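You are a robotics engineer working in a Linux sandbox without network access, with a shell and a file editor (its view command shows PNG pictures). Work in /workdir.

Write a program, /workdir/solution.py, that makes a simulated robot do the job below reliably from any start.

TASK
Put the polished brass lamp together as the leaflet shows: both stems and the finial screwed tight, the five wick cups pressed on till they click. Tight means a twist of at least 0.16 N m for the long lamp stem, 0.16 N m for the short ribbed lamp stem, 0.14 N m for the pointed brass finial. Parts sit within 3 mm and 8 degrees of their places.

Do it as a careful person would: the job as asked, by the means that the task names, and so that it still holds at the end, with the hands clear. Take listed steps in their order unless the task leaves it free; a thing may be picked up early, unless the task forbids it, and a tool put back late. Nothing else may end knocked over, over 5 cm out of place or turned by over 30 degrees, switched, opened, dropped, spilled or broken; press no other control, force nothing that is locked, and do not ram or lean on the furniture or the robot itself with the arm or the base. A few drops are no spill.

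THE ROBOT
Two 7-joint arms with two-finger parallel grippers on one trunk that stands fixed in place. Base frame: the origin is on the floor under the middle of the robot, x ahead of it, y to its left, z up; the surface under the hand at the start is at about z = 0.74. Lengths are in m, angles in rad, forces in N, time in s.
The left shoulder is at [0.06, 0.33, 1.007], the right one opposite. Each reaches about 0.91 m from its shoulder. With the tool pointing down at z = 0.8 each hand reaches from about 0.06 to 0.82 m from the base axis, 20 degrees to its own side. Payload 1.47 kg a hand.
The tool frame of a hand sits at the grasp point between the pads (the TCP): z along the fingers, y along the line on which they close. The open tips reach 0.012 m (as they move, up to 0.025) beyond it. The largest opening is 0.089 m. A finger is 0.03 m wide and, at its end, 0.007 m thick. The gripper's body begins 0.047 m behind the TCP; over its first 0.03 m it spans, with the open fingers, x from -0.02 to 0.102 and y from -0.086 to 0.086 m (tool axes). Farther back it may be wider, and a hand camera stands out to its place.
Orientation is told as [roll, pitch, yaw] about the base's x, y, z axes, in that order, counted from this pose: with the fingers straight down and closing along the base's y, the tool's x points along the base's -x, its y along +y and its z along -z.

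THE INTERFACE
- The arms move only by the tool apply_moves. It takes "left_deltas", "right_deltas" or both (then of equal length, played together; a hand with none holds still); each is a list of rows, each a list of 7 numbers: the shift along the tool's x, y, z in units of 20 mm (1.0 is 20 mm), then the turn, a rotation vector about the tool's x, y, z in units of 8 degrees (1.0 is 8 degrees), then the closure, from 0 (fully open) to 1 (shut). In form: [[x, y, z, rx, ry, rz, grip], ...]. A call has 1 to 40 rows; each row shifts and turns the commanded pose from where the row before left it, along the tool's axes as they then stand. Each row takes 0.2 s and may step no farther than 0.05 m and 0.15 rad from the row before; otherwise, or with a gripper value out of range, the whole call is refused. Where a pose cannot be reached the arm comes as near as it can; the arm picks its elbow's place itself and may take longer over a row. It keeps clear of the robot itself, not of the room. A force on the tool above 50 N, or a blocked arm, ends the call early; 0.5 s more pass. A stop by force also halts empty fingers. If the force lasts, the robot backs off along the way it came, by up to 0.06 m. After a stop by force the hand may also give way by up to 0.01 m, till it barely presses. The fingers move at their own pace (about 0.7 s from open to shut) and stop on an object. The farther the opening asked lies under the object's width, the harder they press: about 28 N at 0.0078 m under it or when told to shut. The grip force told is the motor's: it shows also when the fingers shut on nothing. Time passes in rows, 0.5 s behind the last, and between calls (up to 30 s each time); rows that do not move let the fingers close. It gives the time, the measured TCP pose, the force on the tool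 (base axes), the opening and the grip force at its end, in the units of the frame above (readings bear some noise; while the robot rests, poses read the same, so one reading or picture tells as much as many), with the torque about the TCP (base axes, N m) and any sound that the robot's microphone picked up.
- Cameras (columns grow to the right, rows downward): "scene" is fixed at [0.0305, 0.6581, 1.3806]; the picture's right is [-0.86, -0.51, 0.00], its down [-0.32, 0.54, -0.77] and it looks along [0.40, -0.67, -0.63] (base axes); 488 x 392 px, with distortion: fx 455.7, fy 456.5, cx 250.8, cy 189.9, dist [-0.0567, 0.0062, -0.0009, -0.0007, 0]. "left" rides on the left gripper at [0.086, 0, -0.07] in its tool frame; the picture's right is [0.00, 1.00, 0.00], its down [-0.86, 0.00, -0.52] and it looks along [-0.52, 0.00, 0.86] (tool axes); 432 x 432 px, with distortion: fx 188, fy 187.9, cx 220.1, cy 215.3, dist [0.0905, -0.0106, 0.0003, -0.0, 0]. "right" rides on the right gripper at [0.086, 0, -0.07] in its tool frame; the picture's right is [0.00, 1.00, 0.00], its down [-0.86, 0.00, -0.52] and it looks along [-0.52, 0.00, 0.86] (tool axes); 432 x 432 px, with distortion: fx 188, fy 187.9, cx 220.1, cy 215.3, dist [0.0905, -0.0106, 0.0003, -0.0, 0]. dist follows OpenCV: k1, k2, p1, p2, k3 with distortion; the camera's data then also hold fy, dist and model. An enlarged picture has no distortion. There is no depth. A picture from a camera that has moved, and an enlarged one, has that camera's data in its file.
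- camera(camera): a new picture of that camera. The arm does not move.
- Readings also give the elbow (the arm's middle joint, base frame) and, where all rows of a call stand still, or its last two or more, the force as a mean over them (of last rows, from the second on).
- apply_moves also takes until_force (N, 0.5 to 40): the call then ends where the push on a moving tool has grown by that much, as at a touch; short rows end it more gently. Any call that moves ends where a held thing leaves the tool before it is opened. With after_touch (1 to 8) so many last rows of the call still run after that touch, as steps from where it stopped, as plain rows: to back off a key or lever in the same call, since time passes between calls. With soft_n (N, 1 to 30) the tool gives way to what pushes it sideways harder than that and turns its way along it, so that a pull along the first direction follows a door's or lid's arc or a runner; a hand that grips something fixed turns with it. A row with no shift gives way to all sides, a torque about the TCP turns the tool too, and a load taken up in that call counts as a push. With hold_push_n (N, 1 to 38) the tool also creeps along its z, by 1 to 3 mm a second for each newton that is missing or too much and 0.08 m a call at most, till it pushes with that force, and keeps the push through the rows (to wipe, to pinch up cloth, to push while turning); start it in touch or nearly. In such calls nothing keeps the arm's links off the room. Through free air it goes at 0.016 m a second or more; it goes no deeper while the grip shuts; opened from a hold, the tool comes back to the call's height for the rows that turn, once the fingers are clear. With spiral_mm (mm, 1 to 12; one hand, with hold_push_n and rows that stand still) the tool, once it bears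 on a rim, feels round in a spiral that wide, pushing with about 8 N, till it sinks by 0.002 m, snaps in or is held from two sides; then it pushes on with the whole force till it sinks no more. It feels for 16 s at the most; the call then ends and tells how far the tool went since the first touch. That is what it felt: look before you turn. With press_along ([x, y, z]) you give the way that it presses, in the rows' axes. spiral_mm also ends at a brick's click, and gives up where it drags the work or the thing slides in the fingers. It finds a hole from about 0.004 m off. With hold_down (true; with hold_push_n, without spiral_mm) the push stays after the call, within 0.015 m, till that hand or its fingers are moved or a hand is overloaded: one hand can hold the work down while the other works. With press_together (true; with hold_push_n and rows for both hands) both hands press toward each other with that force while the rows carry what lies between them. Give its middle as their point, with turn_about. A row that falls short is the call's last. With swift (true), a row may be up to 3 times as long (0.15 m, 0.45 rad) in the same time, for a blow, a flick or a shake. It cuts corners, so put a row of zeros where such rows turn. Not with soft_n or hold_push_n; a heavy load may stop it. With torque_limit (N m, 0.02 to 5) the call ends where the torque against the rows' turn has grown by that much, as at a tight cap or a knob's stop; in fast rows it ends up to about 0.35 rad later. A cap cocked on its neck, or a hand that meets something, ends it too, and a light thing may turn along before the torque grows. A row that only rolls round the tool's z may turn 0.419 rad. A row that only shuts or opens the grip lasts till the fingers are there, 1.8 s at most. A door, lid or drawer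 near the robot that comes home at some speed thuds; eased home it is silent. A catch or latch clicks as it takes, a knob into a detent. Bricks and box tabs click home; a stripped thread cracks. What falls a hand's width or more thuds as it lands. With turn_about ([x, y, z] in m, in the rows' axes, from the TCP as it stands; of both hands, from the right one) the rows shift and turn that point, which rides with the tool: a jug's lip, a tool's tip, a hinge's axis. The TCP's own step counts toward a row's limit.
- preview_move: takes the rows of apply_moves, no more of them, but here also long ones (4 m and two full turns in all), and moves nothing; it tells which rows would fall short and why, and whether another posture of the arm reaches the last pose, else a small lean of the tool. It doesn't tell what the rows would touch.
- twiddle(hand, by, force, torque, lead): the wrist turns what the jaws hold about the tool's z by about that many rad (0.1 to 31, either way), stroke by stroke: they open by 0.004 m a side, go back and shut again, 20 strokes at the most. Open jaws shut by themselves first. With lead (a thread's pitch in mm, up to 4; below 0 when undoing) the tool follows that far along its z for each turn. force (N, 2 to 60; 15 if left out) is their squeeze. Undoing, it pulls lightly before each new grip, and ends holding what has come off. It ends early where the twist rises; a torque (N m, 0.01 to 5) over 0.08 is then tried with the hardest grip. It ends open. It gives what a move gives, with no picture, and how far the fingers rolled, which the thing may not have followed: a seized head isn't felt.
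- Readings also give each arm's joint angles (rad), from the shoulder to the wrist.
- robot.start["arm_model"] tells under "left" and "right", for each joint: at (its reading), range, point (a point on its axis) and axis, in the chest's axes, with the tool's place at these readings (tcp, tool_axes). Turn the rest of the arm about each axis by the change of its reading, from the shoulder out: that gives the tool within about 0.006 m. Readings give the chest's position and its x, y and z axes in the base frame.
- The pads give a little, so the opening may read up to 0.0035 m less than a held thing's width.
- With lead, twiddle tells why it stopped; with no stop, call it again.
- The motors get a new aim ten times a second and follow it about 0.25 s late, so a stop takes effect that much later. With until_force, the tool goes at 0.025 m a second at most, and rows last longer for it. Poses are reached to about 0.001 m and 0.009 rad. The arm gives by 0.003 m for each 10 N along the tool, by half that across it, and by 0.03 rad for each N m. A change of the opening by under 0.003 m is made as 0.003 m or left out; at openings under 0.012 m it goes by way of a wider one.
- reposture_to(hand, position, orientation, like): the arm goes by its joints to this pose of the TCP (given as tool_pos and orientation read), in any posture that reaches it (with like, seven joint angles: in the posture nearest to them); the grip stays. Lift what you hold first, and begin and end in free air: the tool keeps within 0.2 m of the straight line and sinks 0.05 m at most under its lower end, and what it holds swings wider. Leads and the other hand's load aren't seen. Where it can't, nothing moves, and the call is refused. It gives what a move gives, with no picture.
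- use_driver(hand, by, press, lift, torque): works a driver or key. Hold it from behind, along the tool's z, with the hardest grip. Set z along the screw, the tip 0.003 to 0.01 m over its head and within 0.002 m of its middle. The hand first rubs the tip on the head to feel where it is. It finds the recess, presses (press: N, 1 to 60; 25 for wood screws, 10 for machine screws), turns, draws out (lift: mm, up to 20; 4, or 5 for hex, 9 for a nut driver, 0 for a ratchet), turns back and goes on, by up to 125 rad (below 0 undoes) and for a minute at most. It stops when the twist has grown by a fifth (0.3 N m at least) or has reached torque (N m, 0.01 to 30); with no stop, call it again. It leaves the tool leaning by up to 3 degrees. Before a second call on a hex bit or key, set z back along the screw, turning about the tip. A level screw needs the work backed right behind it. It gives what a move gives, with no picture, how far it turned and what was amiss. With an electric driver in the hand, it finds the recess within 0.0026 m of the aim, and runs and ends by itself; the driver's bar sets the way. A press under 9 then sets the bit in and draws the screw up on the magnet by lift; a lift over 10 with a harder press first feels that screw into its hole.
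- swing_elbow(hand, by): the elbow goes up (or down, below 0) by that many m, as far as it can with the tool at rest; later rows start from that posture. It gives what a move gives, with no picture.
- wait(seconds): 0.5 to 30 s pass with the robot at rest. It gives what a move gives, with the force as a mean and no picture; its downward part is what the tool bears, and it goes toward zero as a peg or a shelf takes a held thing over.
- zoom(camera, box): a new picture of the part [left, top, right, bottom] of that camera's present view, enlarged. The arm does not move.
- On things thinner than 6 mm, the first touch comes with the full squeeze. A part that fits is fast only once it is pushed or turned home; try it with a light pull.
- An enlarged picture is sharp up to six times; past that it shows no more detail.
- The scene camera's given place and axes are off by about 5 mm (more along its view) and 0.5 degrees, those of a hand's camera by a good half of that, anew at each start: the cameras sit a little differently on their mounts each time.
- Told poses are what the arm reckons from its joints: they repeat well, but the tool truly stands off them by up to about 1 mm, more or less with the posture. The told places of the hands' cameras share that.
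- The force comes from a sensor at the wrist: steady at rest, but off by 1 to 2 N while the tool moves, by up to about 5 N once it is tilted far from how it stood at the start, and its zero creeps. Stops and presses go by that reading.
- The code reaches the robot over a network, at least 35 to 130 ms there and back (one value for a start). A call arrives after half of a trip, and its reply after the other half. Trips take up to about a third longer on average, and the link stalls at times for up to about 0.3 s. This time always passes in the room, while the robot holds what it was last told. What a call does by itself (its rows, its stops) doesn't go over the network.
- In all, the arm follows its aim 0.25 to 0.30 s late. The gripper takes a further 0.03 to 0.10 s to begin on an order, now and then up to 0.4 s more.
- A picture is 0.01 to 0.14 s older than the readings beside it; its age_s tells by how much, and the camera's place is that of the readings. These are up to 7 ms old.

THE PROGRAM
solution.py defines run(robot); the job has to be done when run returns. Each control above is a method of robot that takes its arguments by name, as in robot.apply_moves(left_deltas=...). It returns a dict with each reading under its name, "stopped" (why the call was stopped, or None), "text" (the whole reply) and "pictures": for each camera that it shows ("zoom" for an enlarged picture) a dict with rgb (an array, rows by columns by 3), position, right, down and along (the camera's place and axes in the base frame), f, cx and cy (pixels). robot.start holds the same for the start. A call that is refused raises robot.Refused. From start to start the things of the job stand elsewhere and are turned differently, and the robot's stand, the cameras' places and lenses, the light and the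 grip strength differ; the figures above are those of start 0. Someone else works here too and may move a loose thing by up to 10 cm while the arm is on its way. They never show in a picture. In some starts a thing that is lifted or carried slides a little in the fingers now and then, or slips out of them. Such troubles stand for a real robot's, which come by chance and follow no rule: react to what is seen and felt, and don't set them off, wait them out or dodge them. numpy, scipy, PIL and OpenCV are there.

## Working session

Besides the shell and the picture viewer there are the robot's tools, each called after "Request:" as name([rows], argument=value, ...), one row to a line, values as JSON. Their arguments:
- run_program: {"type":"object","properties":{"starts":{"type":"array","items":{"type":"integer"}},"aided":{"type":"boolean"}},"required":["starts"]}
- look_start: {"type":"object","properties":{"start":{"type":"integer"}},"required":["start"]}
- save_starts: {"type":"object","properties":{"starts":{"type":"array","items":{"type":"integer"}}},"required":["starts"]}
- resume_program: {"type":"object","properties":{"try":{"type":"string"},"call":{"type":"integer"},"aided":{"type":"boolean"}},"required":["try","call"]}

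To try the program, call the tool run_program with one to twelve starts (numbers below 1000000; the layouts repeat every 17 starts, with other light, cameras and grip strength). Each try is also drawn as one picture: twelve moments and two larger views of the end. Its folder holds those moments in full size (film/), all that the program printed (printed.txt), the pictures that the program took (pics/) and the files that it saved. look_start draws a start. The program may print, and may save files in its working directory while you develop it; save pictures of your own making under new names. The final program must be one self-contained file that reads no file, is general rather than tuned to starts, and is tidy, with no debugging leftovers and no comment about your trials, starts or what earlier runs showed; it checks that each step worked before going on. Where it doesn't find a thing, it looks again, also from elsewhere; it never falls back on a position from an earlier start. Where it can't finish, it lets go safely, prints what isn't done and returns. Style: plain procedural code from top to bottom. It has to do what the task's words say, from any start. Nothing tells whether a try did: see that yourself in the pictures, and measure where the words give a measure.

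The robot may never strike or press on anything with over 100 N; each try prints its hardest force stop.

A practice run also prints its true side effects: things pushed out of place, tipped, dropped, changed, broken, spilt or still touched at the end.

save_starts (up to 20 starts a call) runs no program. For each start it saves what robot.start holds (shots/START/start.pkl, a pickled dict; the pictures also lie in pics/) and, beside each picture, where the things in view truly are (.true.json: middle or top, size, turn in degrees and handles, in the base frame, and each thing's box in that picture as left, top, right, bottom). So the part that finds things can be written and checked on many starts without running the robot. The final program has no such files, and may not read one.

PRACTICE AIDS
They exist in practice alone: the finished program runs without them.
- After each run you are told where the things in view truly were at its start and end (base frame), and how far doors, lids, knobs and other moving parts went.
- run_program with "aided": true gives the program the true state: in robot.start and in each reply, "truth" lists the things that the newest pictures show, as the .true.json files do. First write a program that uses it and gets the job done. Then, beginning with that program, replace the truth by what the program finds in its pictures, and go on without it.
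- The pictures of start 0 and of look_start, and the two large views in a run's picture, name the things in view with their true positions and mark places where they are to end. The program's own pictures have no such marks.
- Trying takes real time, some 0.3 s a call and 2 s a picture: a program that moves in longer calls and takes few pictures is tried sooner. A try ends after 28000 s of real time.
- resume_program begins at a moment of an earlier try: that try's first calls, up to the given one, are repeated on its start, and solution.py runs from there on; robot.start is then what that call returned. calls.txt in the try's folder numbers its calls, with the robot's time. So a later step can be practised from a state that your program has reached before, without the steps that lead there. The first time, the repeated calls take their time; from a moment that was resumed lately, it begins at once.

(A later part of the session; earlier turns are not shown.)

```bash
cd /workdir/dev && cat build.sh && wc -l s*.py dev_tail.py && cat s1_base.py s2_see.py
```

```text
#!/bin/bash
cd /workdir/dev; cat s1_base.py s2_see.py s3_find.py s4_move.py s5_look.py s6_work.py s7_lamp.py dev_tail.py > ../solution.py; python3 -m py_compile ../solution.py && wc -l ../solution.py
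  182 s1_base.py
  207 s2_see.py
  184 s3_find.py
  314 s4_move.py
  174 s5_look.py
  318 s6_work.py
  329 s7_lamp.py
   34 dev_tail.py
 1742 total
"""Assemble the brass oil lamp.

The hand cameras find the parts by fitting their outlines. Parts that lie are stood up first;
then each one is taken from above and put on the lamp in the order of the leaflet.
Lengths are in metres, but the outlines of the parts are given in millimetres.
"""
from types import SimpleNamespace as Record

import cv2
import numpy as np
from scipy import ndimage
from scipy.optimize import least_squares
from scipy.spatial import cKDTree

HANDS = ("left", "right")
SIDE = {"left": 1, "right": -1}
UP = np.array([0.0, 0.0, 1.0])
FINGERS_DOWN = np.diag([-1.0, 1.0, -1.0])
FIFTH = 2 * np.pi / 5

# Outlines as (height, radius).
OUTLINES = {
    "foot": [(0, 67.8), (4, 68.3), (4, 62), (9, 60), (20, 42), (31, 22), (36, 16), (40, 19.5), (46, 16), (46, 4.8),
             (92, 4.8), (94, 3.9)],
    "dish": [(0, 48), (4, 56), (10, 64.2), (10, 12), (20, 12)],
    "bead": [(0, 10.2), (2.3, 13.3), (5, 15), (10, 15.9), (15, 15.1), (17.7, 13.3), (20, 10.2)],
    "long": [(0, 15.6), (3.2, 15.6), (19.7, 8.5), (23.5, 9.2), (28.1, 14.4), (48.3, 14.6), (55.4, 8.5), (62.4, 9.2),
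             (66.3, 13.6), (70, 13.9), (70, 4.9), (114, 4.9), (122, 3.9)],
    "ring": [(0, 12.8), (24, 12.8)],
    "short": [(0, 15.7), (3.5, 15.4), (14.8, 9.6), (17.5, 13.6), (37.5, 13.6), (40.3, 10.6), (44, 12.8), (44, 4.9),
              (66, 4.9), (74, 3.9)],
    "cup": [(0, 10.9), (1.8, 10.9), (7.2, 8.2), (12.6, 14.8), (19.2, 17.5), (26, 18.1)],
    "bowl": [(0, 24), (6, 32), (13, 38.3), (13, 12), (22, 12)],
    "finial": [(0, 12), (2.2, 12), (13.2, 9), (17.2, 13.3), (30.2, 13.3), (46, 4), (56, 1.1)],
}
PEG_OUTLINE = [(1, 2), (3.3, 3.2), (10.5, 3.2), (14, 9), (16, 9), (16, 4), (22, 4), (23.3, 2.8)]
PEG_RADIUS = 0.056
ARM_RADIUS, ARM_HEIGHT = 3.2, 3.3
LIP = [(37.5, -8, 13), (37.5, 8, 13), (43, -2.5, 13), (43, 2.5, 13), (30, 0, 5)]
COUNTS = {"foot": 1, "dish": 1, "bead": 2, "long": 1, "ring": 1, "short": 1, "cup": 5, "bowl": 1, "finial": 1}
# The tilt at which a part rests when it lies on its side.
LYING_TILT = {"long": 1.6, "short": 1.6, "finial": 1.55, "cup": 1.15, "bead": 1.57}

TABLE_HEIGHT = 0.74
BOARD_THICKNESS = 0.012
MAP_CORNER = np.array([0.0, -0.7])
MAP_CELL = 0.002
MAP_SIZE = (500, 700)
LINK_RADIUS = 0.055

BACKGROUND, BRASS, UNKNOWN = 0, 1, 2

state = Record()


class Retry(Exception):
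    """Something is not as it was thought to be: look again near the place, then try anew."""

    def __init__(self, reason, place=None):
        super().__init__(reason)
        self.place = place


class Stuck(Exception):
    """The job cannot be finished."""


# ---------------------------------------------------------------- geometry

def rot(vector):
    return cv2.Rodrigues(np.asarray(vector, float))[0]


def rotvec(matrix):
    return cv2.Rodrigues(matrix)[0].ravel()


def norm(vector):
    return float(np.linalg.norm(vector))


def heading(angle):
    return np.array([np.cos(angle), np.sin(angle), 0.0])


def wrap(angle, period=2 * np.pi):
    return (angle + period / 2) % period - period / 2


def tilt_of(thing):
    return float(np.arccos(np.clip(thing.R[2, 2], -1, 1)))


def yaw_of(thing):
    return float(np.arctan2(thing.R[1, 0], thing.R[0, 0]))


def circle(height, radius, count):
    angles = np.arange(count) * 2 * np.pi / count
    return np.stack([radius * np.cos(angles), radius * np.sin(angles), np.full(count, height)], 1) / 1000


def revolve(outline):
    """The convex pieces of a turned body, and points that cover its skin."""
    outline = np.array(outline, float)
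    runs = [[outline[0]]]
    for before, here, after in zip(outline, outline[1:], [*outline[2:], None]):
        runs[-1].append(here)
        if after is not None:
            a, b = here - before, after - here
            if a[0] * b[1] - a[1] * b[0] > 0:
                runs.append([here])
    pieces = [np.vstack([circle(z, r, int(10 * np.sqrt(r))) for z, r in run]) for run in runs]
    closed = np.vstack([[outline[0, 0], 0], outline, [outline[-1, 0], 0]])
    skin = [circle(z, r, int(4.5 * r) + 1) for a, b in zip(closed, closed[1:])
            for z, r in np.linspace(a, b, int(norm(b - a) / 1.4) + 2)[1:]]
    return pieces, np.vstack(skin)


def make_shape(pieces, skin):
    points = np.vstack(pieces)
    return Record(pieces=pieces, points=points, ends=np.cumsum([0] + [len(p) for p in pieces]), skin=skin,
                  middle=np.array([0, 0, points[:, 2].max() / 2]))


def part_shape(kind):
    pieces, skin = revolve(OUTLINES[kind])
    extras = []
    if kind == "ring":
        extras = [(revolve(PEG_OUTLINE), np.eye(3), [PEG_RADIUS, 0, 0]),
                  (revolve([(0, ARM_RADIUS), (PEG_RADIUS * 1000, ARM_RADIUS)]), rot([0, np.pi / 2, 0]),
                   [0, 0, ARM_HEIGHT / 1000])]
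    if kind == "bowl":
        lip = np.array(LIP) / 1000
        extras = [(([lip], np.vstack([np.linspace(a, b, 8) for a in lip for b in lip])), np.eye(3), [0, 0, 0])]
    for k in range(5):
        turn = rot(UP * k * FIFTH)
        for (more_pieces, more_skin), R, p in extras:
            pieces += [(piece @ R.T + p) @ turn.T for piece in more_pieces]
            skin = np.vstack([skin, (more_skin @ R.T + p) @ turn.T])
    return make_shape(pieces, skin)


SHAPES = {kind: part_shape(kind) for kind in OUTLINES}


def new_thing(kind, p, R):
    """A part with the middle of its base at p and its axis along the last column of R."""
    return Record(kind=kind, shape=state.shapes[kind], p=np.array(p, float), R=R, level=False)


def copy_of(thing, **changes):
    return Record(**{**vars(thing), **changes})


def middle_of(thing):
    return thing.p + thing.R @ thing.shape.middle


def corners_of(thing):
    return thing.shape.points @ thing.R.T + thing.p


def to_cells(points):
    cells = np.round((np.asarray(points)[..., :2] - MAP_CORNER) / MAP_CELL).astype(int)
    return np.clip(cells[..., 0], 0, MAP_SIZE[0] - 1), np.clip(cells[..., 1], 0, MAP_SIZE[1] - 1)


def cell_points(height):
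    i, j = np.indices(MAP_SIZE)
    return np.stack([MAP_CORNER[0] + i * MAP_CELL, MAP_CORNER[1] + j * MAP_CELL, np.full(MAP_SIZE, height)], -1)


def box_corners(x, y, z):
    return np.array([(a, b, c) for a in x for b in y for c in z], float)


def tip_reach(width):
    """How far the finger tips stand beyond the TCP at this opening."""
    return float(np.interp(width, [0.032, 0.06, 0.089], [0.025, 0.021, 0.012]))


# ---------------------------------------------------------------- pictures

CAMERA_PLACE = np.array([0.086, 0.0, -0.07])
CAMERA_AXES = np.array([[0.0, 1.0, 0.0], [-0.856, 0.0, -0.517], [-0.517, 0.0, 0.856]])
WOOD_COLOUR = np.array([0.22, 0.33])
BRASS_YELLOW = 0.58


def colours(rgb):
    """Redness and yellowness of each pixel; neither depends on how bright the light is."""
    soft = cv2.GaussianBlur(rgb.astype(np.float32), (0, 0), 0.8) + 6
    return np.log(soft[..., 0] / soft[..., 1]), np.log(soft[..., 1] / soft[..., 2]), soft


def colour_cast(rgb):
    red, yellow, soft = colours(rgb)
    wood = (abs(red - WOOD_COLOUR[0]) < 0.13) & (abs(yellow - WOOD_COLOUR[1]) < 0.15) & (soft[..., 1] > 70)
    if wood.sum() < 1000:
        return np.zeros(2)
    return np.array([np.median(red[wood]), np.median(yellow[wood])]) - WOOD_COLOUR


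def make_view(hand, picture, width):
    """Sorts the pixels of an undistorted picture into brass, background and unknown."""
    view = Record(hand=hand, told_place=np.array(picture["position"]), f=picture["f"],
                  told_axes=np.array([picture["right"], picture["down"], picture["along"]]),
                  lens=np.array([[picture["f"], 0, picture["cx"]], [0, picture["f"], picture["cy"]], [0, 0, 1]]))
    aim_view(view)
    red, yellow, soft = colours(picture["rgb"])
    red, yellow = red - state.cast[hand][0], yellow - state.cast[hand][1]
    brass = (yellow > BRASS_YELLOW) & (soft[..., 0] > 28)
    view.blue = soft[..., 2].copy()
    view.cue = soft[..., 1] - np.float32(np.exp(BRASS_YELLOW + state.cast[hand][1])) * view.blue
    view.felt = (red > 0.36) & (yellow < 0.2) & (soft[..., 0] > 40)
    view.wood = (abs(red - WOOD_COLOUR[0]) < 0.1) & (abs(yellow - WOOD_COLOUR[1]) < 0.12) & (soft[..., 0] > 60)
    patches, count = ndimage.label(~brass & (soft[..., 1] > 195) & (red < 0.13))
    rim = ndimage.grey_dilation(patches, size=9) * (patches == 0)
    on_brass = np.bincount(rim[brass], minlength=count + 1) > 0.3 * np.bincount(rim.ravel(), minlength=count + 1)
    whole = cv2.morphologyEx(np.uint8(brass | (on_brass[patches] & (patches > 0))), cv2.MORPH_CLOSE,
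                             cv2.getStructuringElement(cv2.MORPH_ELLIPSE, (7, 7)))
    view.glare = ndimage.binary_fill_holes(whole) & ~brass & ~view.felt
    view.label = brass.astype(np.uint8)
    view.hidden = picture["rgb"].max(2) == 0
    view.hidden = cv2.morphologyEx(view.hidden.astype(np.uint8), cv2.MORPH_OPEN, np.ones((9, 9), np.uint8))
    view.hidden = cv2.dilate(view.hidden, np.ones((5, 5), np.uint8))
    tip = tip_reach(width)
    boxes = [box_corners((-0.03, 0.02), (-0.1, 0.1), (-0.07, -0.043))]
    for side in (-1, 1):
        boxes.append(box_corners((-0.018, 0.018), side * (width / 2 + np.array([-0.001, 0.016])), (-0.03, tip + 0.003)))
        boxes.append(box_corners((-0.018, 0.018), side * (width / 2 + np.array([-0.012, 0.045])), (-0.05, tip - 0.04)))
    for box in boxes:
        seen = (box - CAMERA_PLACE) @ CAMERA_AXES.T @ view.lens.T
        cv2.fillConvexPoly(view.hidden, cv2.convexHull(np.int32(seen[:, :2] / seen[:, 2:])), 1)
    view.hidden = view.hidden > 0
    view.label[view.glare | view.hidden] = UNKNOWN
    return view


def aim_view(view):
    """Corrects the told pose of the camera by what is known of its mount."""
    mount = state.mount[view.hand]
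    view.place = view.told_place + mount[:3] @ view.told_axes
    view.axes = rot(mount[3:]).T @ view.told_axes
    view.matrix = view.lens @ view.axes


def stitch(tiles, f):
    """Joins enlarged pictures from one camera pose into one wide picture."""
    cx, cy, size = 1.05 * f, 1.05 * f, (int(2.1 * f), int(1.45 * f))
    canvas = np.zeros((size[1], size[0], 3), np.uint8)
    for tile in tiles:
        scale = f / tile["f"]
        warp = np.array([[scale, 0, cx - scale * tile["cx"]], [0, scale, cy - scale * tile["cy"]]])
        part = cv2.warpAffine(tile["rgb"], warp, size, borderMode=cv2.BORDER_REPLICATE)
        inside = cv2.warpAffine(np.ones(tile["rgb"].shape[:2], np.uint8), warp, size, flags=cv2.INTER_NEAREST)
        fresh = (inside > 0) | ((cv2.dilate(inside, np.ones((9, 9), np.uint8)) > 0) & (canvas.max(2) == 0))
        canvas[fresh] = part[fresh]
    return {**tiles[0], "rgb": canvas, "f": f, "cx": cx, "cy": cy}


def project(view, points):
    seen = (points - view.place) @ view.matrix.T
    depth = np.maximum(seen[..., 2], 0.01)
    return seen[..., :2] / depth[..., None], depth


def sample(image, pixels, outside, smooth=False):
    return cv2.remap(image, pixels.astype(np.float32), None, cv2.INTER_LINEAR if smooth else cv2.INTER_NEAREST,
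                     borderMode=cv2.BORDER_CONSTANT, borderValue=outside)


def in_sight(view, point):
    pixel, depth = project(view, point)
    column, row = np.round(pixel).astype(int)
    rows, columns = view.label.shape
    return 0 <= column < columns and 0 <= row < rows and depth > 0.03 and not view.hidden[row, column]


# ---------------------------------------------------------------- fitting outlines

def draw(view, thing, shift=0.0):
    """The silhouette of a thing: its mask, the mask's corner in the picture, and the corners of its pieces."""
    points = corners_of(thing) + shift
    pixels = project(view, points)[0]
    size = np.array(view.label.shape[::-1])
    corner = np.clip(pixels.min(0) - 4, 0, size - 1).astype(int)
    far = np.clip(pixels.max(0) + 5, corner + 1, size).astype(int)
    mask = np.zeros((far - corner)[::-1], np.uint8)
    fine = np.int32((pixels - corner) * 16)
    hulls = []
    for start, end in zip(thing.shape.ends, thing.shape.ends[1:]):
        hulls.append(start + cv2.convexHull(fine[start:end], returnPoints=False).ravel())
        cv2.fillConvexPoly(mask, fine[hulls[-1]], 1, shift=4)
    return mask, corner, points, pixels, hulls


def window(image, mask, corner):
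    return image[corner[1]:corner[1] + mask.shape[0], corner[0]:corner[0] + mask.shape[1]]


def rim_of(view, thing, shift):
    """Evenly spaced points on the edge of a silhouette, with their pixels and outward directions."""
    mask, corner, points, pixels, hulls = draw(view, thing, shift)
    first = np.concatenate(hulls)
    second = np.concatenate([np.append(hull[1:], hull[0]) for hull in hulls])
    along = pixels[second] - pixels[first]
    length = np.hypot(along[:, 0], along[:, 1]) + 1e-9
    total = np.cumsum(length)
    marks = np.arange(0, total[-1], 0.0015 * view.f / project(view, middle_of(thing))[1])
    k = np.searchsorted(total, marks)
    share = (1 - (total[k] - marks) / length[k])[:, None]
    points = points[first[k]] * (1 - share) + points[second[k]] * share
    pixels, depth = project(view, points)
    outward = along[k, ::-1] * [1, -1] / length[k, None]
    free = sample(mask, (pixels + 2 * outward - corner)[None], 1)[0] == 0
    return points[free], pixels[free], outward[free], depth[free]


def find_edges(view, pixels, outward, reach):
    """How many pixels outward of each rim point the brass ends; NaN where no edge is within reach."""
    steps = np.arange(-reach - 1, reach + 2)
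    label = sample(view.label, pixels[:, None] + steps[:, None] * outward[:, None], UNKNOWN)
    inner, outer = label == BRASS, label == BACKGROUND
    edge = inner[:, :-3] & inner[:, 1:-2] & outer[:, 2:-1] & outer[:, 3:]
    places = steps[1:-2] + 0.5
    offset = places[np.where(edge, abs(places), 1e3).argmin(1)]
    near = offset[:, None] + np.arange(-2.5, 3)
    cue = sample(view.cue, pixels[:, None] + near[..., None] * outward[:, None], 0, smooth=True)
    level = np.clip((cue - cue[:, -1:]) / np.maximum(cue[:, :1] - cue[:, -1:], 1), 0, 1)
    offset = offset - 3 + level.sum(1)
    centre = slice(reach - 1, reach + 4)
    judged = (label[:, centre] != UNKNOWN).all(1) & ~inner[:, reach + 1:reach + 5].all(1)
    blue = sample(view.blue, pixels[:, None] + (offset[:, None] + np.arange(0, 8))[..., None] * outward[:, None], 0)
    glaring = blue[:, :4].max(1) > 1.15 * blue[:, 5:].max(1) + 10
    return np.where(edge.any(1) & ~glaring, offset, np.nan), judged & ~glaring


def fit(thing, views, spread, slack=0.0006, reach=0.006, frame=np.eye(3)):
    """Moves a copy of the thing until its outline meets the edges of the brass in all views.

    spread tells how far it may shift along and turn about the axes of frame; slack, how far each
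    camera may stand off its pose. The copy tells the share of its rim that was met (match), the
    length of that rim (seen) and where each view alone would put its middle (sightings).
    """
    start, thing = thing, copy_of(thing)
    views = [view for view in views if in_sight(view, middle_of(thing))] or views
    extra = np.zeros((len(views), 3))
    stiffness = np.diag(1 / np.concatenate([spread, np.tile([slack, slack, 0.0002], len(views))]))
    stiffness[:3, :3] = stiffness[:3, :3] @ frame.T
    stiffness[3:6, 3:6] = stiffness[3:6, 3:6] @ frame.T
    for reach in np.geomspace(reach, 0.0015, 5 + int(reach / 0.0015)):
        middle = middle_of(thing)
        rows = [stiffness]
        gaps = [-stiffness @ np.concatenate([middle - middle_of(start), rotvec(thing.R @ start.R.T), extra.ravel()])]
        met, judged_count, weights = 0, 0, np.zeros(len(views))
        for k, view in enumerate(views):
            shift = extra[k, :2] @ view.axes[:2]
            points, pixels, outward, depth = rim_of(view, thing, shift)
            if len(points) == 0:
                continue
            offset, judged = find_edges(view, pixels, outward, int(reach * view.f / depth.mean()) + 3)
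            normal = outward @ view.matrix[:2] - (outward * pixels).sum(1)[:, None] * view.matrix[2]
            scale = np.linalg.norm(normal, axis=1)
            normal /= scale[:, None]
            gap = offset * depth / scale - extra[k, 2]
            found = np.isfinite(gap)
            close = found & (abs(np.nan_to_num(gap)) < 0.0004 + 0.5 * depth / scale)
            met, judged_count, weights[k] = met + close.sum(), judged_count + (judged | close).sum(), close.sum()
            block = np.zeros((found.sum(), len(stiffness)))
            block[:, :3] = normal[found]
            block[:, 3:6] = np.cross(points[found] - shift - middle, normal[found])
            block[:, 6 + 3 * k:8 + 3 * k] = normal[found] @ view.axes[:2].T
            block[:, 8 + 3 * k] = 1
            weight = 1 / np.sqrt(1 + (gap[found] / (0.3 * reach)) ** 2) / 0.0006
            rows.append(block * weight[:, None])
            gaps.append(gap[found] * weight)
        rows, gaps = np.vstack(rows), np.concatenate(gaps)
        step = np.linalg.solve(rows.T @ rows, rows.T @ gaps)
        thing.R = rot(step[3:6]) @ thing.R
        thing.p = middle + step[:3] - thing.R @ thing.shape.middle
        extra += step[6:].reshape(-1, 3)
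    thing.match, thing.seen = met / max(judged_count, 1), met * 0.0015
    thing.sightings = [Record(view=view, shift=more[:2] @ view.axes[:2], growth=more[2], weight=weight)
                       for view, more, weight in zip(views, extra, weights)]
    return thing
```

```bash
cd /workdir/dev && cat s3_find.py s4_move.py
```

```text
# ---------------------------------------------------------------- finding the parts

FREE = [0.008, 0.008, 0.008, 0.3, 0.3, 0.3]
LEVEL = [0.008, 0.008, 0.0002, 0.002, 0.002, 0.3]
# Where along its axis a part is thickest.
WAIST = {"long": 0.039, "short": 0.028, "finial": 0.0235, "cup": 0.02, "bead": 0.01}
THICKNESS = {"foot": 0.066, "dish": 0.062, "bowl": 0.036}


def overhead(view, image, height):
    """Lays a mask of the picture out on the map, as if all that it shows lay at this height."""
    cells = np.column_stack([[0, MAP_CELL, 0], [MAP_CELL, 0, 0], np.append(MAP_CORNER, height) - view.place])
    flat = cv2.warpPerspective(image.astype(np.uint8), view.matrix @ cells, MAP_SIZE[::-1],
                               flags=cv2.INTER_NEAREST | cv2.WARP_INVERSE_MAP)
    steep = np.zeros(MAP_SIZE, np.uint8)
    row, column = to_cells(view.place)
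    cv2.circle(steep, (int(column), int(row)), int(1.7 * (view.place[2] - height) / MAP_CELL), 1, -1)
    return flat & steep


def disc(radius):
    size = 2 * int(round(radius / MAP_CELL)) + 1
    return cv2.getStructuringElement(cv2.MORPH_ELLIPSE, (size, size))


def largest_patch(mask):
    patches = ndimage.label(mask)[0]
    return (patches == np.bincount(patches[patches > 0], minlength=2).argmax()) & (patches > 0)


def map_ground(views):
    """Maps the bare table, the felt board, and whatever else stands there, such as the leaflet."""
    top = state.table_height + BOARD_THICKNESS
    felt = sum(overhead(view, view.felt & ~view.hidden, top) for view in views)
    wood = sum(overhead(view, view.wood & ~view.hidden, state.table_height) for view in views)
    felt = largest_patch(cv2.morphologyEx(np.uint8(felt > 2 * wood), cv2.MORPH_OPEN, disc(0.004)))
    board = np.zeros(MAP_SIZE, np.uint8)
    if felt.any():
        cv2.fillConvexPoly(board, np.int32(cv2.boxPoints(cv2.minAreaRect(cv2.findNonZero(np.uint8(felt)))).round()), 1)
    brass = sum(overhead(view, (view.label == BRASS) | view.glare, state.table_height) for view in views)
    looks = sum(overhead(view, ~view.hidden, state.table_height) for view in views)
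    bare = cv2.morphologyEx(np.uint8(wood > 0.3 * looks), cv2.MORPH_OPEN, disc(0.004)) | board
    bare = largest_patch(cv2.morphologyEx(bare, cv2.MORPH_CLOSE, disc(0.006)))
    gaps, count = ndimage.label(cv2.morphologyEx(np.uint8(~bare), cv2.MORPH_OPEN, disc(0.02)))
    other = (ndimage.mean(brass > 0.5 * looks, gaps, np.arange(count + 1)) < 0.4)[gaps] & (gaps > 0)
    other = cv2.morphologyEx(np.uint8(other), cv2.MORPH_CLOSE, disc(0.03)) > 0
    state.table = ~other
    # What is neither table, board nor brass counts as a steep bank that rises away from the robot.
    other[:to_cells([0.4, 0])[0]] = False
    behind = np.cumsum(np.cumsum(other, axis=0) > 0, axis=0) * MAP_CELL
    bank = np.where(behind > 0, np.minimum(0.02 + 2.2 * behind, 0.28), 0)
    state.table &= behind == 0
    set_ground(state.table_height + BOARD_THICKNESS * board, bank)


def set_ground(floor, bank):
    state.floor, state.bank = floor, bank
    state.ground = np.maximum(ndimage.maximum_filter(floor, 3), state.table_height + ndimage.maximum_filter(bank, 7))
    state.wide_ground = ndimage.maximum_filter(state.ground, int(2 * LINK_RADIUS / MAP_CELL))


def cover(view, things, margin=0.002):
    """The pixels that these things take up."""
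    taken = np.zeros(view.label.shape, np.uint8)
    for thing in things:
        mask, corner = draw(view, thing)[:2]
        window(taken, mask, corner)[...] |= mask
    size = 2 * int(margin * view.f / (view.place[2] - state.table_height) + 1) + 1
    return cv2.dilate(taken, np.ones((size, size), np.uint8)) > 0


def explained(thing, views):
    """The area of brass, not yet taken, that a thing accounts for, less a fine for background inside it."""
    shifts = {id(sighting.view): sighting.shift for sighting in getattr(thing, "sightings", [])}
    area = 0.0
    for view in views:
        mask, corner = draw(view, thing, shifts.get(id(view), 0.0))[:2]
        area += float((window(view.worth, mask, corner) * mask).sum()) * (project(view, thing.p)[1] / view.f) ** 2
    return area


def guesses(kind, point, views):
    """The likeliest ways in which a part of this kind could rest with its thickest place above the point."""
    turns = np.arange(6) * FIFTH / 6 if len(state.shapes[kind].pieces) > 6 and kind not in WAIST else [0]
    ways = [(0, 0, turns, 2)]
    if kind in WAIST:
        ways.append((LYING_TILT[kind], WAIST[kind], np.arange(16) * np.pi / 8, 6 if kind == "cup" else 3))
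    if kind in ("cup", "dish", "bowl", "ring"):
        ways.append((np.pi, 0, turns, 1))
    for tilt, waist, turns, count in ways:
        things = []
        for angle in turns:
            R = rot(UP * angle) @ rot([0, tilt, 0])
            things.append(new_thing(kind, point - waist * R[:, 2], R))
            things[-1].p[2] += state.floor[to_cells(point)] - corners_of(things[-1])[:, 2].min()
        yield from sorted(things, key=lambda thing: -explained(thing, views))[:count]


def recognise(point, thickness, views, kinds, slack):
    """The part that best accounts for the brass around the point, or None."""
    views = sorted([view for view in views if in_sight(view, point)], key=lambda view: norm(view.place - point))[:5]
    best = None
    for kind in kinds:
        if not 0.45 < thickness / THICKNESS.get(kind, 0.015) < 2.2:
            continue
        for guess in guesses(kind, point, views[:3]):
            thing = fit(guess, views, FREE, slack, reach=0.008)
            if thing.match < 0.4 or thing.seen < 0.04:
                continue
            thing = fit(thing, views, FREE, slack, reach=0.003)
            sunk = state.table_height - corners_of(thing)[:, 2].min() > 0.003 + 2 * slack
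            thing.area = explained(thing, views) * thing.match * (1 if thing.R[2, 2] > -0.7 else 0.9)
            if thing.match > 0.65 and not sunk and thing.area > (best.area if best else 1e-4):
                best = thing
    return best


def settle_level(thing, views, slack):
    """Refits a part that stands flat on the board or the table as standing exactly so."""
    level = min((state.table_height, state.table_height + BOARD_THICKNESS), key=lambda z: abs(z - thing.p[2]))
    if tilt_of(thing) > 0.15 or abs(level - thing.p[2]) > 0.005:
        return copy_of(thing, level=False)
    guess = copy_of(thing, p=np.append(middle_of(thing)[:2], level), R=rot(UP * yaw_of(thing)))
    flat = fit(guess, views, LEVEL, slack, reach=0.003)
    return copy_of(flat, level=True) if flat.seen > 0.9 * thing.seen else copy_of(thing, level=False)


def find_things(views, known, kinds, slack):
    """Parts of these kinds in the views, beside the known ones."""
    found, tried = [], np.zeros(MAP_SIZE, np.uint8)
    height = state.table_height + 0.02
    for view in views:
        view.taken = cover(view, known)
    while True:
        votes, looks = 0, 0
        for view in views:
            brass = ((view.label == BRASS) | view.glare) & ~view.taken & ~view.hidden
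            view.worth = brass.astype(np.int8) - 2 * (view.label == BACKGROUND).astype(np.int8)
            votes = votes + overhead(view, brass, height)
            looks = looks + overhead(view, ~view.hidden & ~view.taken, height)
        unexplained = (votes > 0.6 * looks) & state.table & (tried == 0)
        thickness = cv2.distanceTransform(np.uint8(unexplained), cv2.DIST_L2, 5) * MAP_CELL
        if thickness.max() < 0.007:
            return found
        row, column = np.unravel_index(cv2.GaussianBlur(thickness, (0, 0), 1.5).argmax(), MAP_SIZE)
        point = np.append(MAP_CORNER + MAP_CELL * np.array([row, column]), height)
        thing = recognise(point, thickness.max(), views, kinds, slack)
        cv2.circle(tried, (int(column), int(row)), int(thickness.max() / MAP_CELL) + 1, 1, -1)
        if thing:
            found.append(settle_level(fit(thing, views, FREE, slack, reach=0.004), views, slack))
            for view in views:
                view.taken |= cover(view, found[-1:], 0.002 + slack)


def calibrate(things, views):
    """Finds how the cameras sit on their mounts, so that all views agree on where the things are."""
    index = {id(view): k for k, view in enumerate(views)}
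    sightings = [(k, index[id(s.view)], s.view.axes @ (middle_of(thing) + s.shift - s.view.place))
                 for k, thing in enumerate(things) for s in thing.sightings if s.weight > 40]
    which, where, rays = (np.array(column) for column in zip(*sightings))
    middles = np.array([middle_of(thing) for thing in things])
    flat = [k for k, thing in enumerate(things) if thing.level]
    above_table = np.array([middles[k, 2] - state.table_height for k in flat])

    def misfit(x):
        mounts, table = dict(zip(HANDS, x[:12].reshape(2, 6))), x[12]
        moved, wobble = np.split(x[13:].reshape(-1, 3), [len(things)])
        places = np.array([view.told_place + mounts[view.hand][:3] @ view.told_axes for view in views]) + wobble
        axes = np.array([rot(mounts[view.hand][3:]).T @ view.told_axes for view in views])
        seen = np.einsum("nij,nj->ni", axes[where], (middles + moved)[which] - places[where])
        off = seen[:, :2] - rays[:, :2] * seen[:, 2:] / rays[:, 2:]
        return np.concatenate([off.ravel() / 0.0003, wobble.ravel() / 0.0005, [table / 0.001],
                               x[:12] / np.tile([0.003, 0.003, 0.006] + [0.006] * 3, 2),
                               ((middles + moved)[flat, 2] - above_table - TABLE_HEIGHT - table) / 0.0004,
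                               moved.ravel() / 0.02])

    x = least_squares(misfit, np.zeros(13 + 3 * len(things) + 3 * len(views)), loss="soft_l1", f_scale=2.0,
                      x_scale=0.001).x
    state.mount, state.table_height = dict(zip(HANDS, x[:12].reshape(2, 6))), TABLE_HEIGHT + x[12]
    for view in views:
        aim_view(view)
    note('calib', len(rays), np.sqrt(np.mean(misfit(x)[:2*len(rays)]**2))*0.3, x[13+3*len(things):].reshape(-1,3).std(0)*1e3, x[:13]*1e3)


# ---------------------------------------------------------------- planning moves

FULL_OPENING = 0.089
TURNING_LIMIT = 2.9


def tool_frame(yaw, lean=0.0):
    """Fingers down with the camera looking towards yaw; a positive lean raises the camera's side."""
    return rot(UP * yaw) @ FINGERS_DOWN @ rot([0, lean, 0])


def split_frame(R):
    """The yaw of a tool frame, and its lean as a rotation vector in the tool's axes."""
    axis = np.cross(-R[2], UP)
    lean = axis / max(norm(axis), 1e-9) * np.arctan2(norm(axis), -R[2, 2])
    level = R @ rot(-lean) @ FINGERS_DOWN.T
    return float(np.arctan2(level[1, 0], level[0, 0])), lean


def line(start, goal, laps=0, step=0.04, turn=0.13):
    """Poses from start to goal. The yaw goes the short way round, and so many whole laps more."""
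    (yaw, lean), (last_yaw, last_lean) = split_frame(start[1]), split_frame(goal[1])
    swing = wrap(last_yaw - yaw) + 2 * np.pi * laps
    count = int(max(norm(goal[0] - start[0]) / step, np.hypot(swing, norm(last_lean - lean)) / turn)) + 1
    return [(start[0] + s * (goal[0] - start[0]),
             rot(UP * (yaw + s * swing)) @ FINGERS_DOWN @ rot(lean + s * (last_lean - lean)))
            for s in np.linspace(0, 1, count + 1)]


def backed_off(pose, distance):
    return pose[0] - distance * pose[1][:, 2], pose[1]


def raised(pose, height):
    return pose[0] + height * UP, pose[1]


def read_arm(hand):
    model, start = state.robot.start["arm_model"][hand], state.robot.start
    chest, chest_axes = np.array(start["chest position"]), np.array(start["chest axes"])
    axes = np.array(model["axis"]) @ chest_axes
    return Record(at=np.array(model["at"]), range=np.array(model["range"]), tcp=chest + model["tcp"] @ chest_axes,
                  points=chest + model["point"] @ chest_axes, axes=axes / np.linalg.norm(axes, axis=1)[:, None],
                  tool=(model["tool_axes"] @ chest_axes).T)


def posture(hand, joints):
    """The pose of the tool, and a point and the axis of each joint."""
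    arm = state.arms[hand]
    R, shift, points, axes = np.eye(3), np.zeros(3), np.empty((7, 3)), np.empty((7, 3))
    for k, change in enumerate(joints - arm.at):
        points[k], axes[k] = R @ arm.points[k] + shift, R @ arm.axes[k]
        R = R @ rot(arm.axes[k] * change)
        shift = points[k] - R @ arm.points[k]
    return R @ arm.tcp + shift, R @ arm.tool, points, axes


def track(hand, joints, pose):
    """The joint angles with which the arm follows to a nearby pose, and points on its links; or None."""
    limits = state.arms[hand].range
    before = joints
    for _ in range(6):
        p, R, points, axes = posture(hand, joints)
        error = np.concatenate([pose[0] - p, rotvec(pose[1] @ R.T)])
        if norm(error) < 0.001:
            outside = np.maximum(limits[:, 0] + 0.06 - joints, joints - limits[:, 1] + 0.06)
            if ((outside > 0) & (abs(joints - limits.mean(1)) > abs(before - limits.mean(1)) + 0.02)).any():
                return None
            links = np.vstack([np.linspace(points[3], points[5], 7), (points[5] + points[6]) / 2, points[6]])
            return (joints, links) if abs(joints - before).max() < 0.7 and norm(points[5] - points[0]) < 0.641 else None
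        jacobian = np.vstack([np.cross(axes, p - points).T, axes.T])
        joints = joints + jacobian.T @ np.linalg.solve(jacobian @ jacobian.T + 1e-6 * np.eye(6), error)
    return None


def box_skin(x, y, z, spacing):
    grid = np.meshgrid(*[np.linspace(*ends, int(abs(ends[1] - ends[0]) / spacing) + 2) for ends in (x, y, z)])
    outer = np.ones(grid[0].shape, bool)
    outer[1:-1, 1:-1, 1:-1] = False
    return np.stack(grid, -1)[outer]


def gripper_skin(width, held=None):
    """Points on the gripper and on what it holds, in the tool's axes, and the room that each needs."""
    tip, half = tip_reach(width), width / 2
    finger = np.vstack([box_skin((-0.015, 0.015), (half, half + 0.007), (tip - 0.009, tip), 0.0035),
                        box_skin((-0.015, 0.015), (half, half + 0.013), (tip - 0.048, tip - 0.009), 0.006)])
    knuckle = np.linspace([0, half + 0.016, tip - 0.046], [0, 0.059 + 0.3 * width, -0.044], 6)
    knuckle = np.vstack([knuckle + [x, 0, 0] for x in (-0.013, 0, 0.013)])
    body = box_skin((-0.019, 0.019), (-0.05, 0.05), (-0.15, -0.048), 0.011)
    body[:, 0] *= np.interp(body[:, 2], [-0.15, -0.048], [2, 1])
    body = np.vstack([body, knuckle, knuckle * [1, -1, 1],
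                      box_skin((0.073, 0.104), (-0.014, 0.014), (-0.096, -0.058), 0.009),
                      np.linspace([0.075, 0, -0.085], [0.035, 0, -0.115], 6),
                      box_skin((-0.058, -0.034), (-0.02, 0.02), (-0.125, -0.085), 0.012)])
    near = np.vstack([finger, finger * [1, -1, 1]])
    if held:
        near = np.vstack([near, held.shape.skin[::len(held.shape.skin) // 400 + 1] @ held.R.T + held.p])
    return Record(points=np.vstack([near, body]), padding=np.repeat([0, 0.004], [len(near), len(body)]))


def obstacles(without=None):
    things = [thing for thing in state.loose + [state.lamp] if thing and thing is not without]
    return cKDTree(np.vstack([np.zeros((1, 3))] + [thing.shape.skin @ thing.R.T + thing.p for thing in things]))


def room_at(pose, skin, tree, lift=0.0005, most=0.02):
    """How far the gripper stays from the parts; below zero if it isn't at least lift above the ground."""
    points = skin.points @ pose[1].T + pose[0]
    if (points[:, 2] - skin.padding - state.ground[to_cells(points)]).min() < lift:
        return -1.0
    return min(most, (tree.query(points, distance_upper_bound=most + 0.004)[0] - skin.padding).min())


def follows(hand, joints, poses, tree, skin=None, room=0.0):
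    """The joint angles after these poses; None if the arm can't follow or comes too near something."""
    for pose in poses:
        result = track(hand, joints, pose)
        if result is None:
            return None
        joints, links = result
        if (links[:, 2] - LINK_RADIUS < state.wide_ground[to_cells(links)]).any():
            return None
        if np.isfinite(tree.query(links, distance_upper_bound=LINK_RADIUS + 0.008)[0]).any():
            return None
        if skin and room_at(pose, skin, tree, room, room) < room:
            return None
    return joints


def ways(start, goal, low):
    """Lists of places to pass between two poses, the simplest first. A load is kept low where it can be."""
    (a, _), (b, _) = start, goal
    centre = state.lamp.p if state.lamp else b
    for height in (0.0, 0.04, 0.09):
        if low and b[2] > a[2] + height + 0.05 and norm((a - centre)[:2]) > 0.17:
            away = (a - centre) * [1, 1, 0]
            stage = centre * [1, 1, 0] + 0.16 * away / norm(away)
            yield [a + height * UP, stage + (a[2] + height) * UP, stage + b[2] * UP]
    top = max(a[2], b[2])
    for height in (top, top + 0.04, top + 0.09, top + 0.15, top + 0.22):
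        if height < 1.14 or height == top:
            yield [np.append(a[:2], height), np.append(b[:2], height)]
    detours = [np.append(centre[:2], top) + 0.19 * heading(angle) for angle in np.arange(8) * np.pi / 4]
    for via in sorted(detours, key=lambda via: norm(via - a) + norm(via - b))[:4]:
        yield [np.append(a[:2], top), via, np.append(b[:2], top)]


def route(hand, joints, start, goal, skin, tree, low=False):
    """Legs (pose, laps) that take the hand clear of everything to the goal, and the joint angles there."""
    room = min(0.018, room_at(start, skin, tree, -1) - 0.002, room_at(goal, skin, tree, 0.005) - 0.002)
    if room_at(goal, skin, tree, 0.005) < 0.005 or not within_reach(hand, goal):
        return None
    shoulder = state.arms[hand].points[0]
    bearing = [np.arctan2(*(pose[0] - 0.25 * pose[1][:, 2] - shoulder)[1::-1]) for pose in (start, goal)]
    roll = joints[6] + wrap(split_frame(goal[1])[0] - split_frame(start[1])[0]) - wrap(bearing[1] - bearing[0])
    for laps in sorted((-1, 0, 1), key=lambda laps: abs(roll + 2 * np.pi * laps))[:2]:
        if abs(roll + 2 * np.pi * laps) > 3.9:
            break
        for places in ways(start, goal, low):
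            turn_at = 1 if len(places) < 3 or norm(places[1] - places[0]) > 0.05 else 2
            legs = [((place, start[1] if k < turn_at else goal[1]), laps * (k == turn_at))
                    for k, place in enumerate(places + [goal[0]])]
            now, here = joints, start
            for pose, more in legs:
                now = follows(hand, now, line(here, pose, more, 0.025, 0.2)[1:], tree, skin, max(room, 0.002))
                here = pose
                if now is None:
                    break
            else:
                return legs, now
    return None


def within_reach(hand, pose):
    """A quick test that the wrist isn't too far from the shoulder."""
    wrist = pose[0] - 0.247 * pose[1][:, 2] - state.arms[hand].points[0]
    along = wrist @ pose[1][:, 2]
    return np.hypot(along, norm(wrist - along * pose[1][:, 2]) - 0.076) < 0.639


# ---------------------------------------------------------------- moving

def call(name, **arguments):
    reply = getattr(state.robot, name)(**arguments)
    state.reading.update(reply)
    return reply


def reading(hand, name):
    return np.array(state.reading[f"{hand}_{name}"])


def pose_of(hand):
    roll, pitch, yaw = reading(hand, "orientation")
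    return reading(hand, "tool_pos"), rot([0, 0, yaw]) @ rot([0, pitch, 0]) @ rot([roll, 0, 0]) @ FINGERS_DOWN


def opening_of(hand):
    return float(reading(hand, "grip_width"))


def rows_along(hand, poses):
    return [[*map(float, R.T @ (q - p) / 0.02), *map(float, rotvec(R.T @ S) / np.radians(8)), state.closure[hand]]
            for (p, R), (q, S) in zip(poses, poses[1:])]


def drive(hand, rows, **options):
    """Plays the rows. Tells whether the call was stopped; raises Retry if the load is lost on the way."""
    for first in range(0, len(rows), 40):
        reply = call("apply_moves", **{hand + "_deltas": rows[first:first + 40]}, **options)
        if state.held[hand] and opening_of(hand) < 0.6 * state.held[hand].width:
            kind, state.held[hand] = state.held[hand].kind, None
            raise Retry(f"the {kind} slipped out of the fingers", pose_of(hand)[0])
        if reply["stopped"]:
            return True
    return False


def glide(hand, goal, laps=0, step=0.04, **options):
    return drive(hand, rows_along(hand, line(pose_of(hand), goal, laps, step)), **options)


def pause(hand, rows=2, **options):
    return drive(hand, [[0, 0, 0, 0, 0, 0, state.closure[hand]]] * rows, **options)


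def settle(hand, goal, within=0.0004):
    """Corrects the pose until it reads as asked."""
    for _ in range(4):
        p, R = pose_of(hand)
        if norm(p - goal[0]) < within and norm(rotvec(R.T @ goal[1])) < 0.008:
            return
        glide(hand, goal)


def set_opening(hand, width):
    state.closure[hand] = float(np.clip(1 - width / FULL_OPENING, 0, 1))
    pause(hand, 1)


def previewed(hand, poses):
    """Asks the robot whether it could follow; it also knows where its own body is."""
    rows = rows_along(hand, poses)
    try:
        reply = state.robot.preview_move(**{hand + "_deltas": rows})
    except state.robot.Refused:
        return True
    note('preview', [(k, str(v)[:200]) for k, v in reply.items() if 'short' in k]) if any('fall short' in k for k in reply) else 0
    return not any("fall short" in key for key in reply)


def preview_poses(hand, legs, then=()):
    poses = [pose_of(hand)]
    for pose, laps in [*legs, *((pose, 0) for pose in then)]:
        poses += line(poses[-1], pose, laps, 0.15, 0.6)[1:]
    return poses


def go(hand, legs):
    for pose, laps in legs:
        p, R = pose_of(hand)
        if laps or norm(p - pose[0]) > 0.003 or norm(rotvec(R.T @ pose[1])) > 0.02:
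            if glide(hand, pose, laps, 0.03 if state.held[hand] else 0.04):
                raise Retry("the arm met something on its way", pose_of(hand)[0])
    state.parked[hand] = False
    if norm(pose_of(hand)[0] - legs[-1][0][0]) > 0.015:
        raise Retry("the arm fell short")


def route_from_here(hand, goal, tree=None):
    skin = gripper_skin(opening_of(hand), state.held[hand])
    return route(hand, reading(hand, "joint angles"), pose_of(hand), goal, skin, tree or obstacles(),
                 low=state.held[hand] is not None)


def travel(hand, goals):
    """Goes to the first of the goals that can be reached and tells which it was, or None."""
    tree = obstacles()
    for k, goal in enumerate(goals):
        found = route_from_here(hand, goal, tree)
        if found and previewed(hand, preview_poses(hand, found[0])):
            go(hand, found[0])
            return k
    return None


def raise_elbow(hand):
    """Brings an elbow that has drifted aside back to the top, where the arm is most free."""
    points = posture(hand, reading(hand, "joint angles"))[2]
    axis = (points[5] - points[0]) / norm(points[5] - points[0])
    out = points[3] - points[0] - (points[3] - points[0]) @ axis * axis
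    sag = norm(out) * np.sqrt(1 - axis[2] ** 2) - out[2]
    if sag > 0.02:
        note('elbow', hand, sag, reading(hand, 'joint angles'))
        call("swing_elbow", hand=hand, by=float(sag))
        note('elbow ->', reading(hand, 'joint angles'))


def park(hand):
    """Takes the hand up and out to its own side."""
    if not state.parked[hand]:
        place, yaw = np.array([0.33, SIDE[hand] * 0.5, 1.07]), split_frame(pose_of(hand)[1])[0]
        yaws = [yaw] * bool(abs(reading(hand, "joint angles")[6]) < 2) + [np.pi, SIDE[hand] * 2.0, -SIDE[hand] * 1.5]
        if travel(hand, [(place, tool_frame(yaw)) for yaw in yaws]) is None:
            raise Retry(f"the {hand} hand found no way out")
        raise_elbow(hand)
        state.parked[hand] = True


def take_turn(hand):
    park(HANDS[hand == "left"])
```

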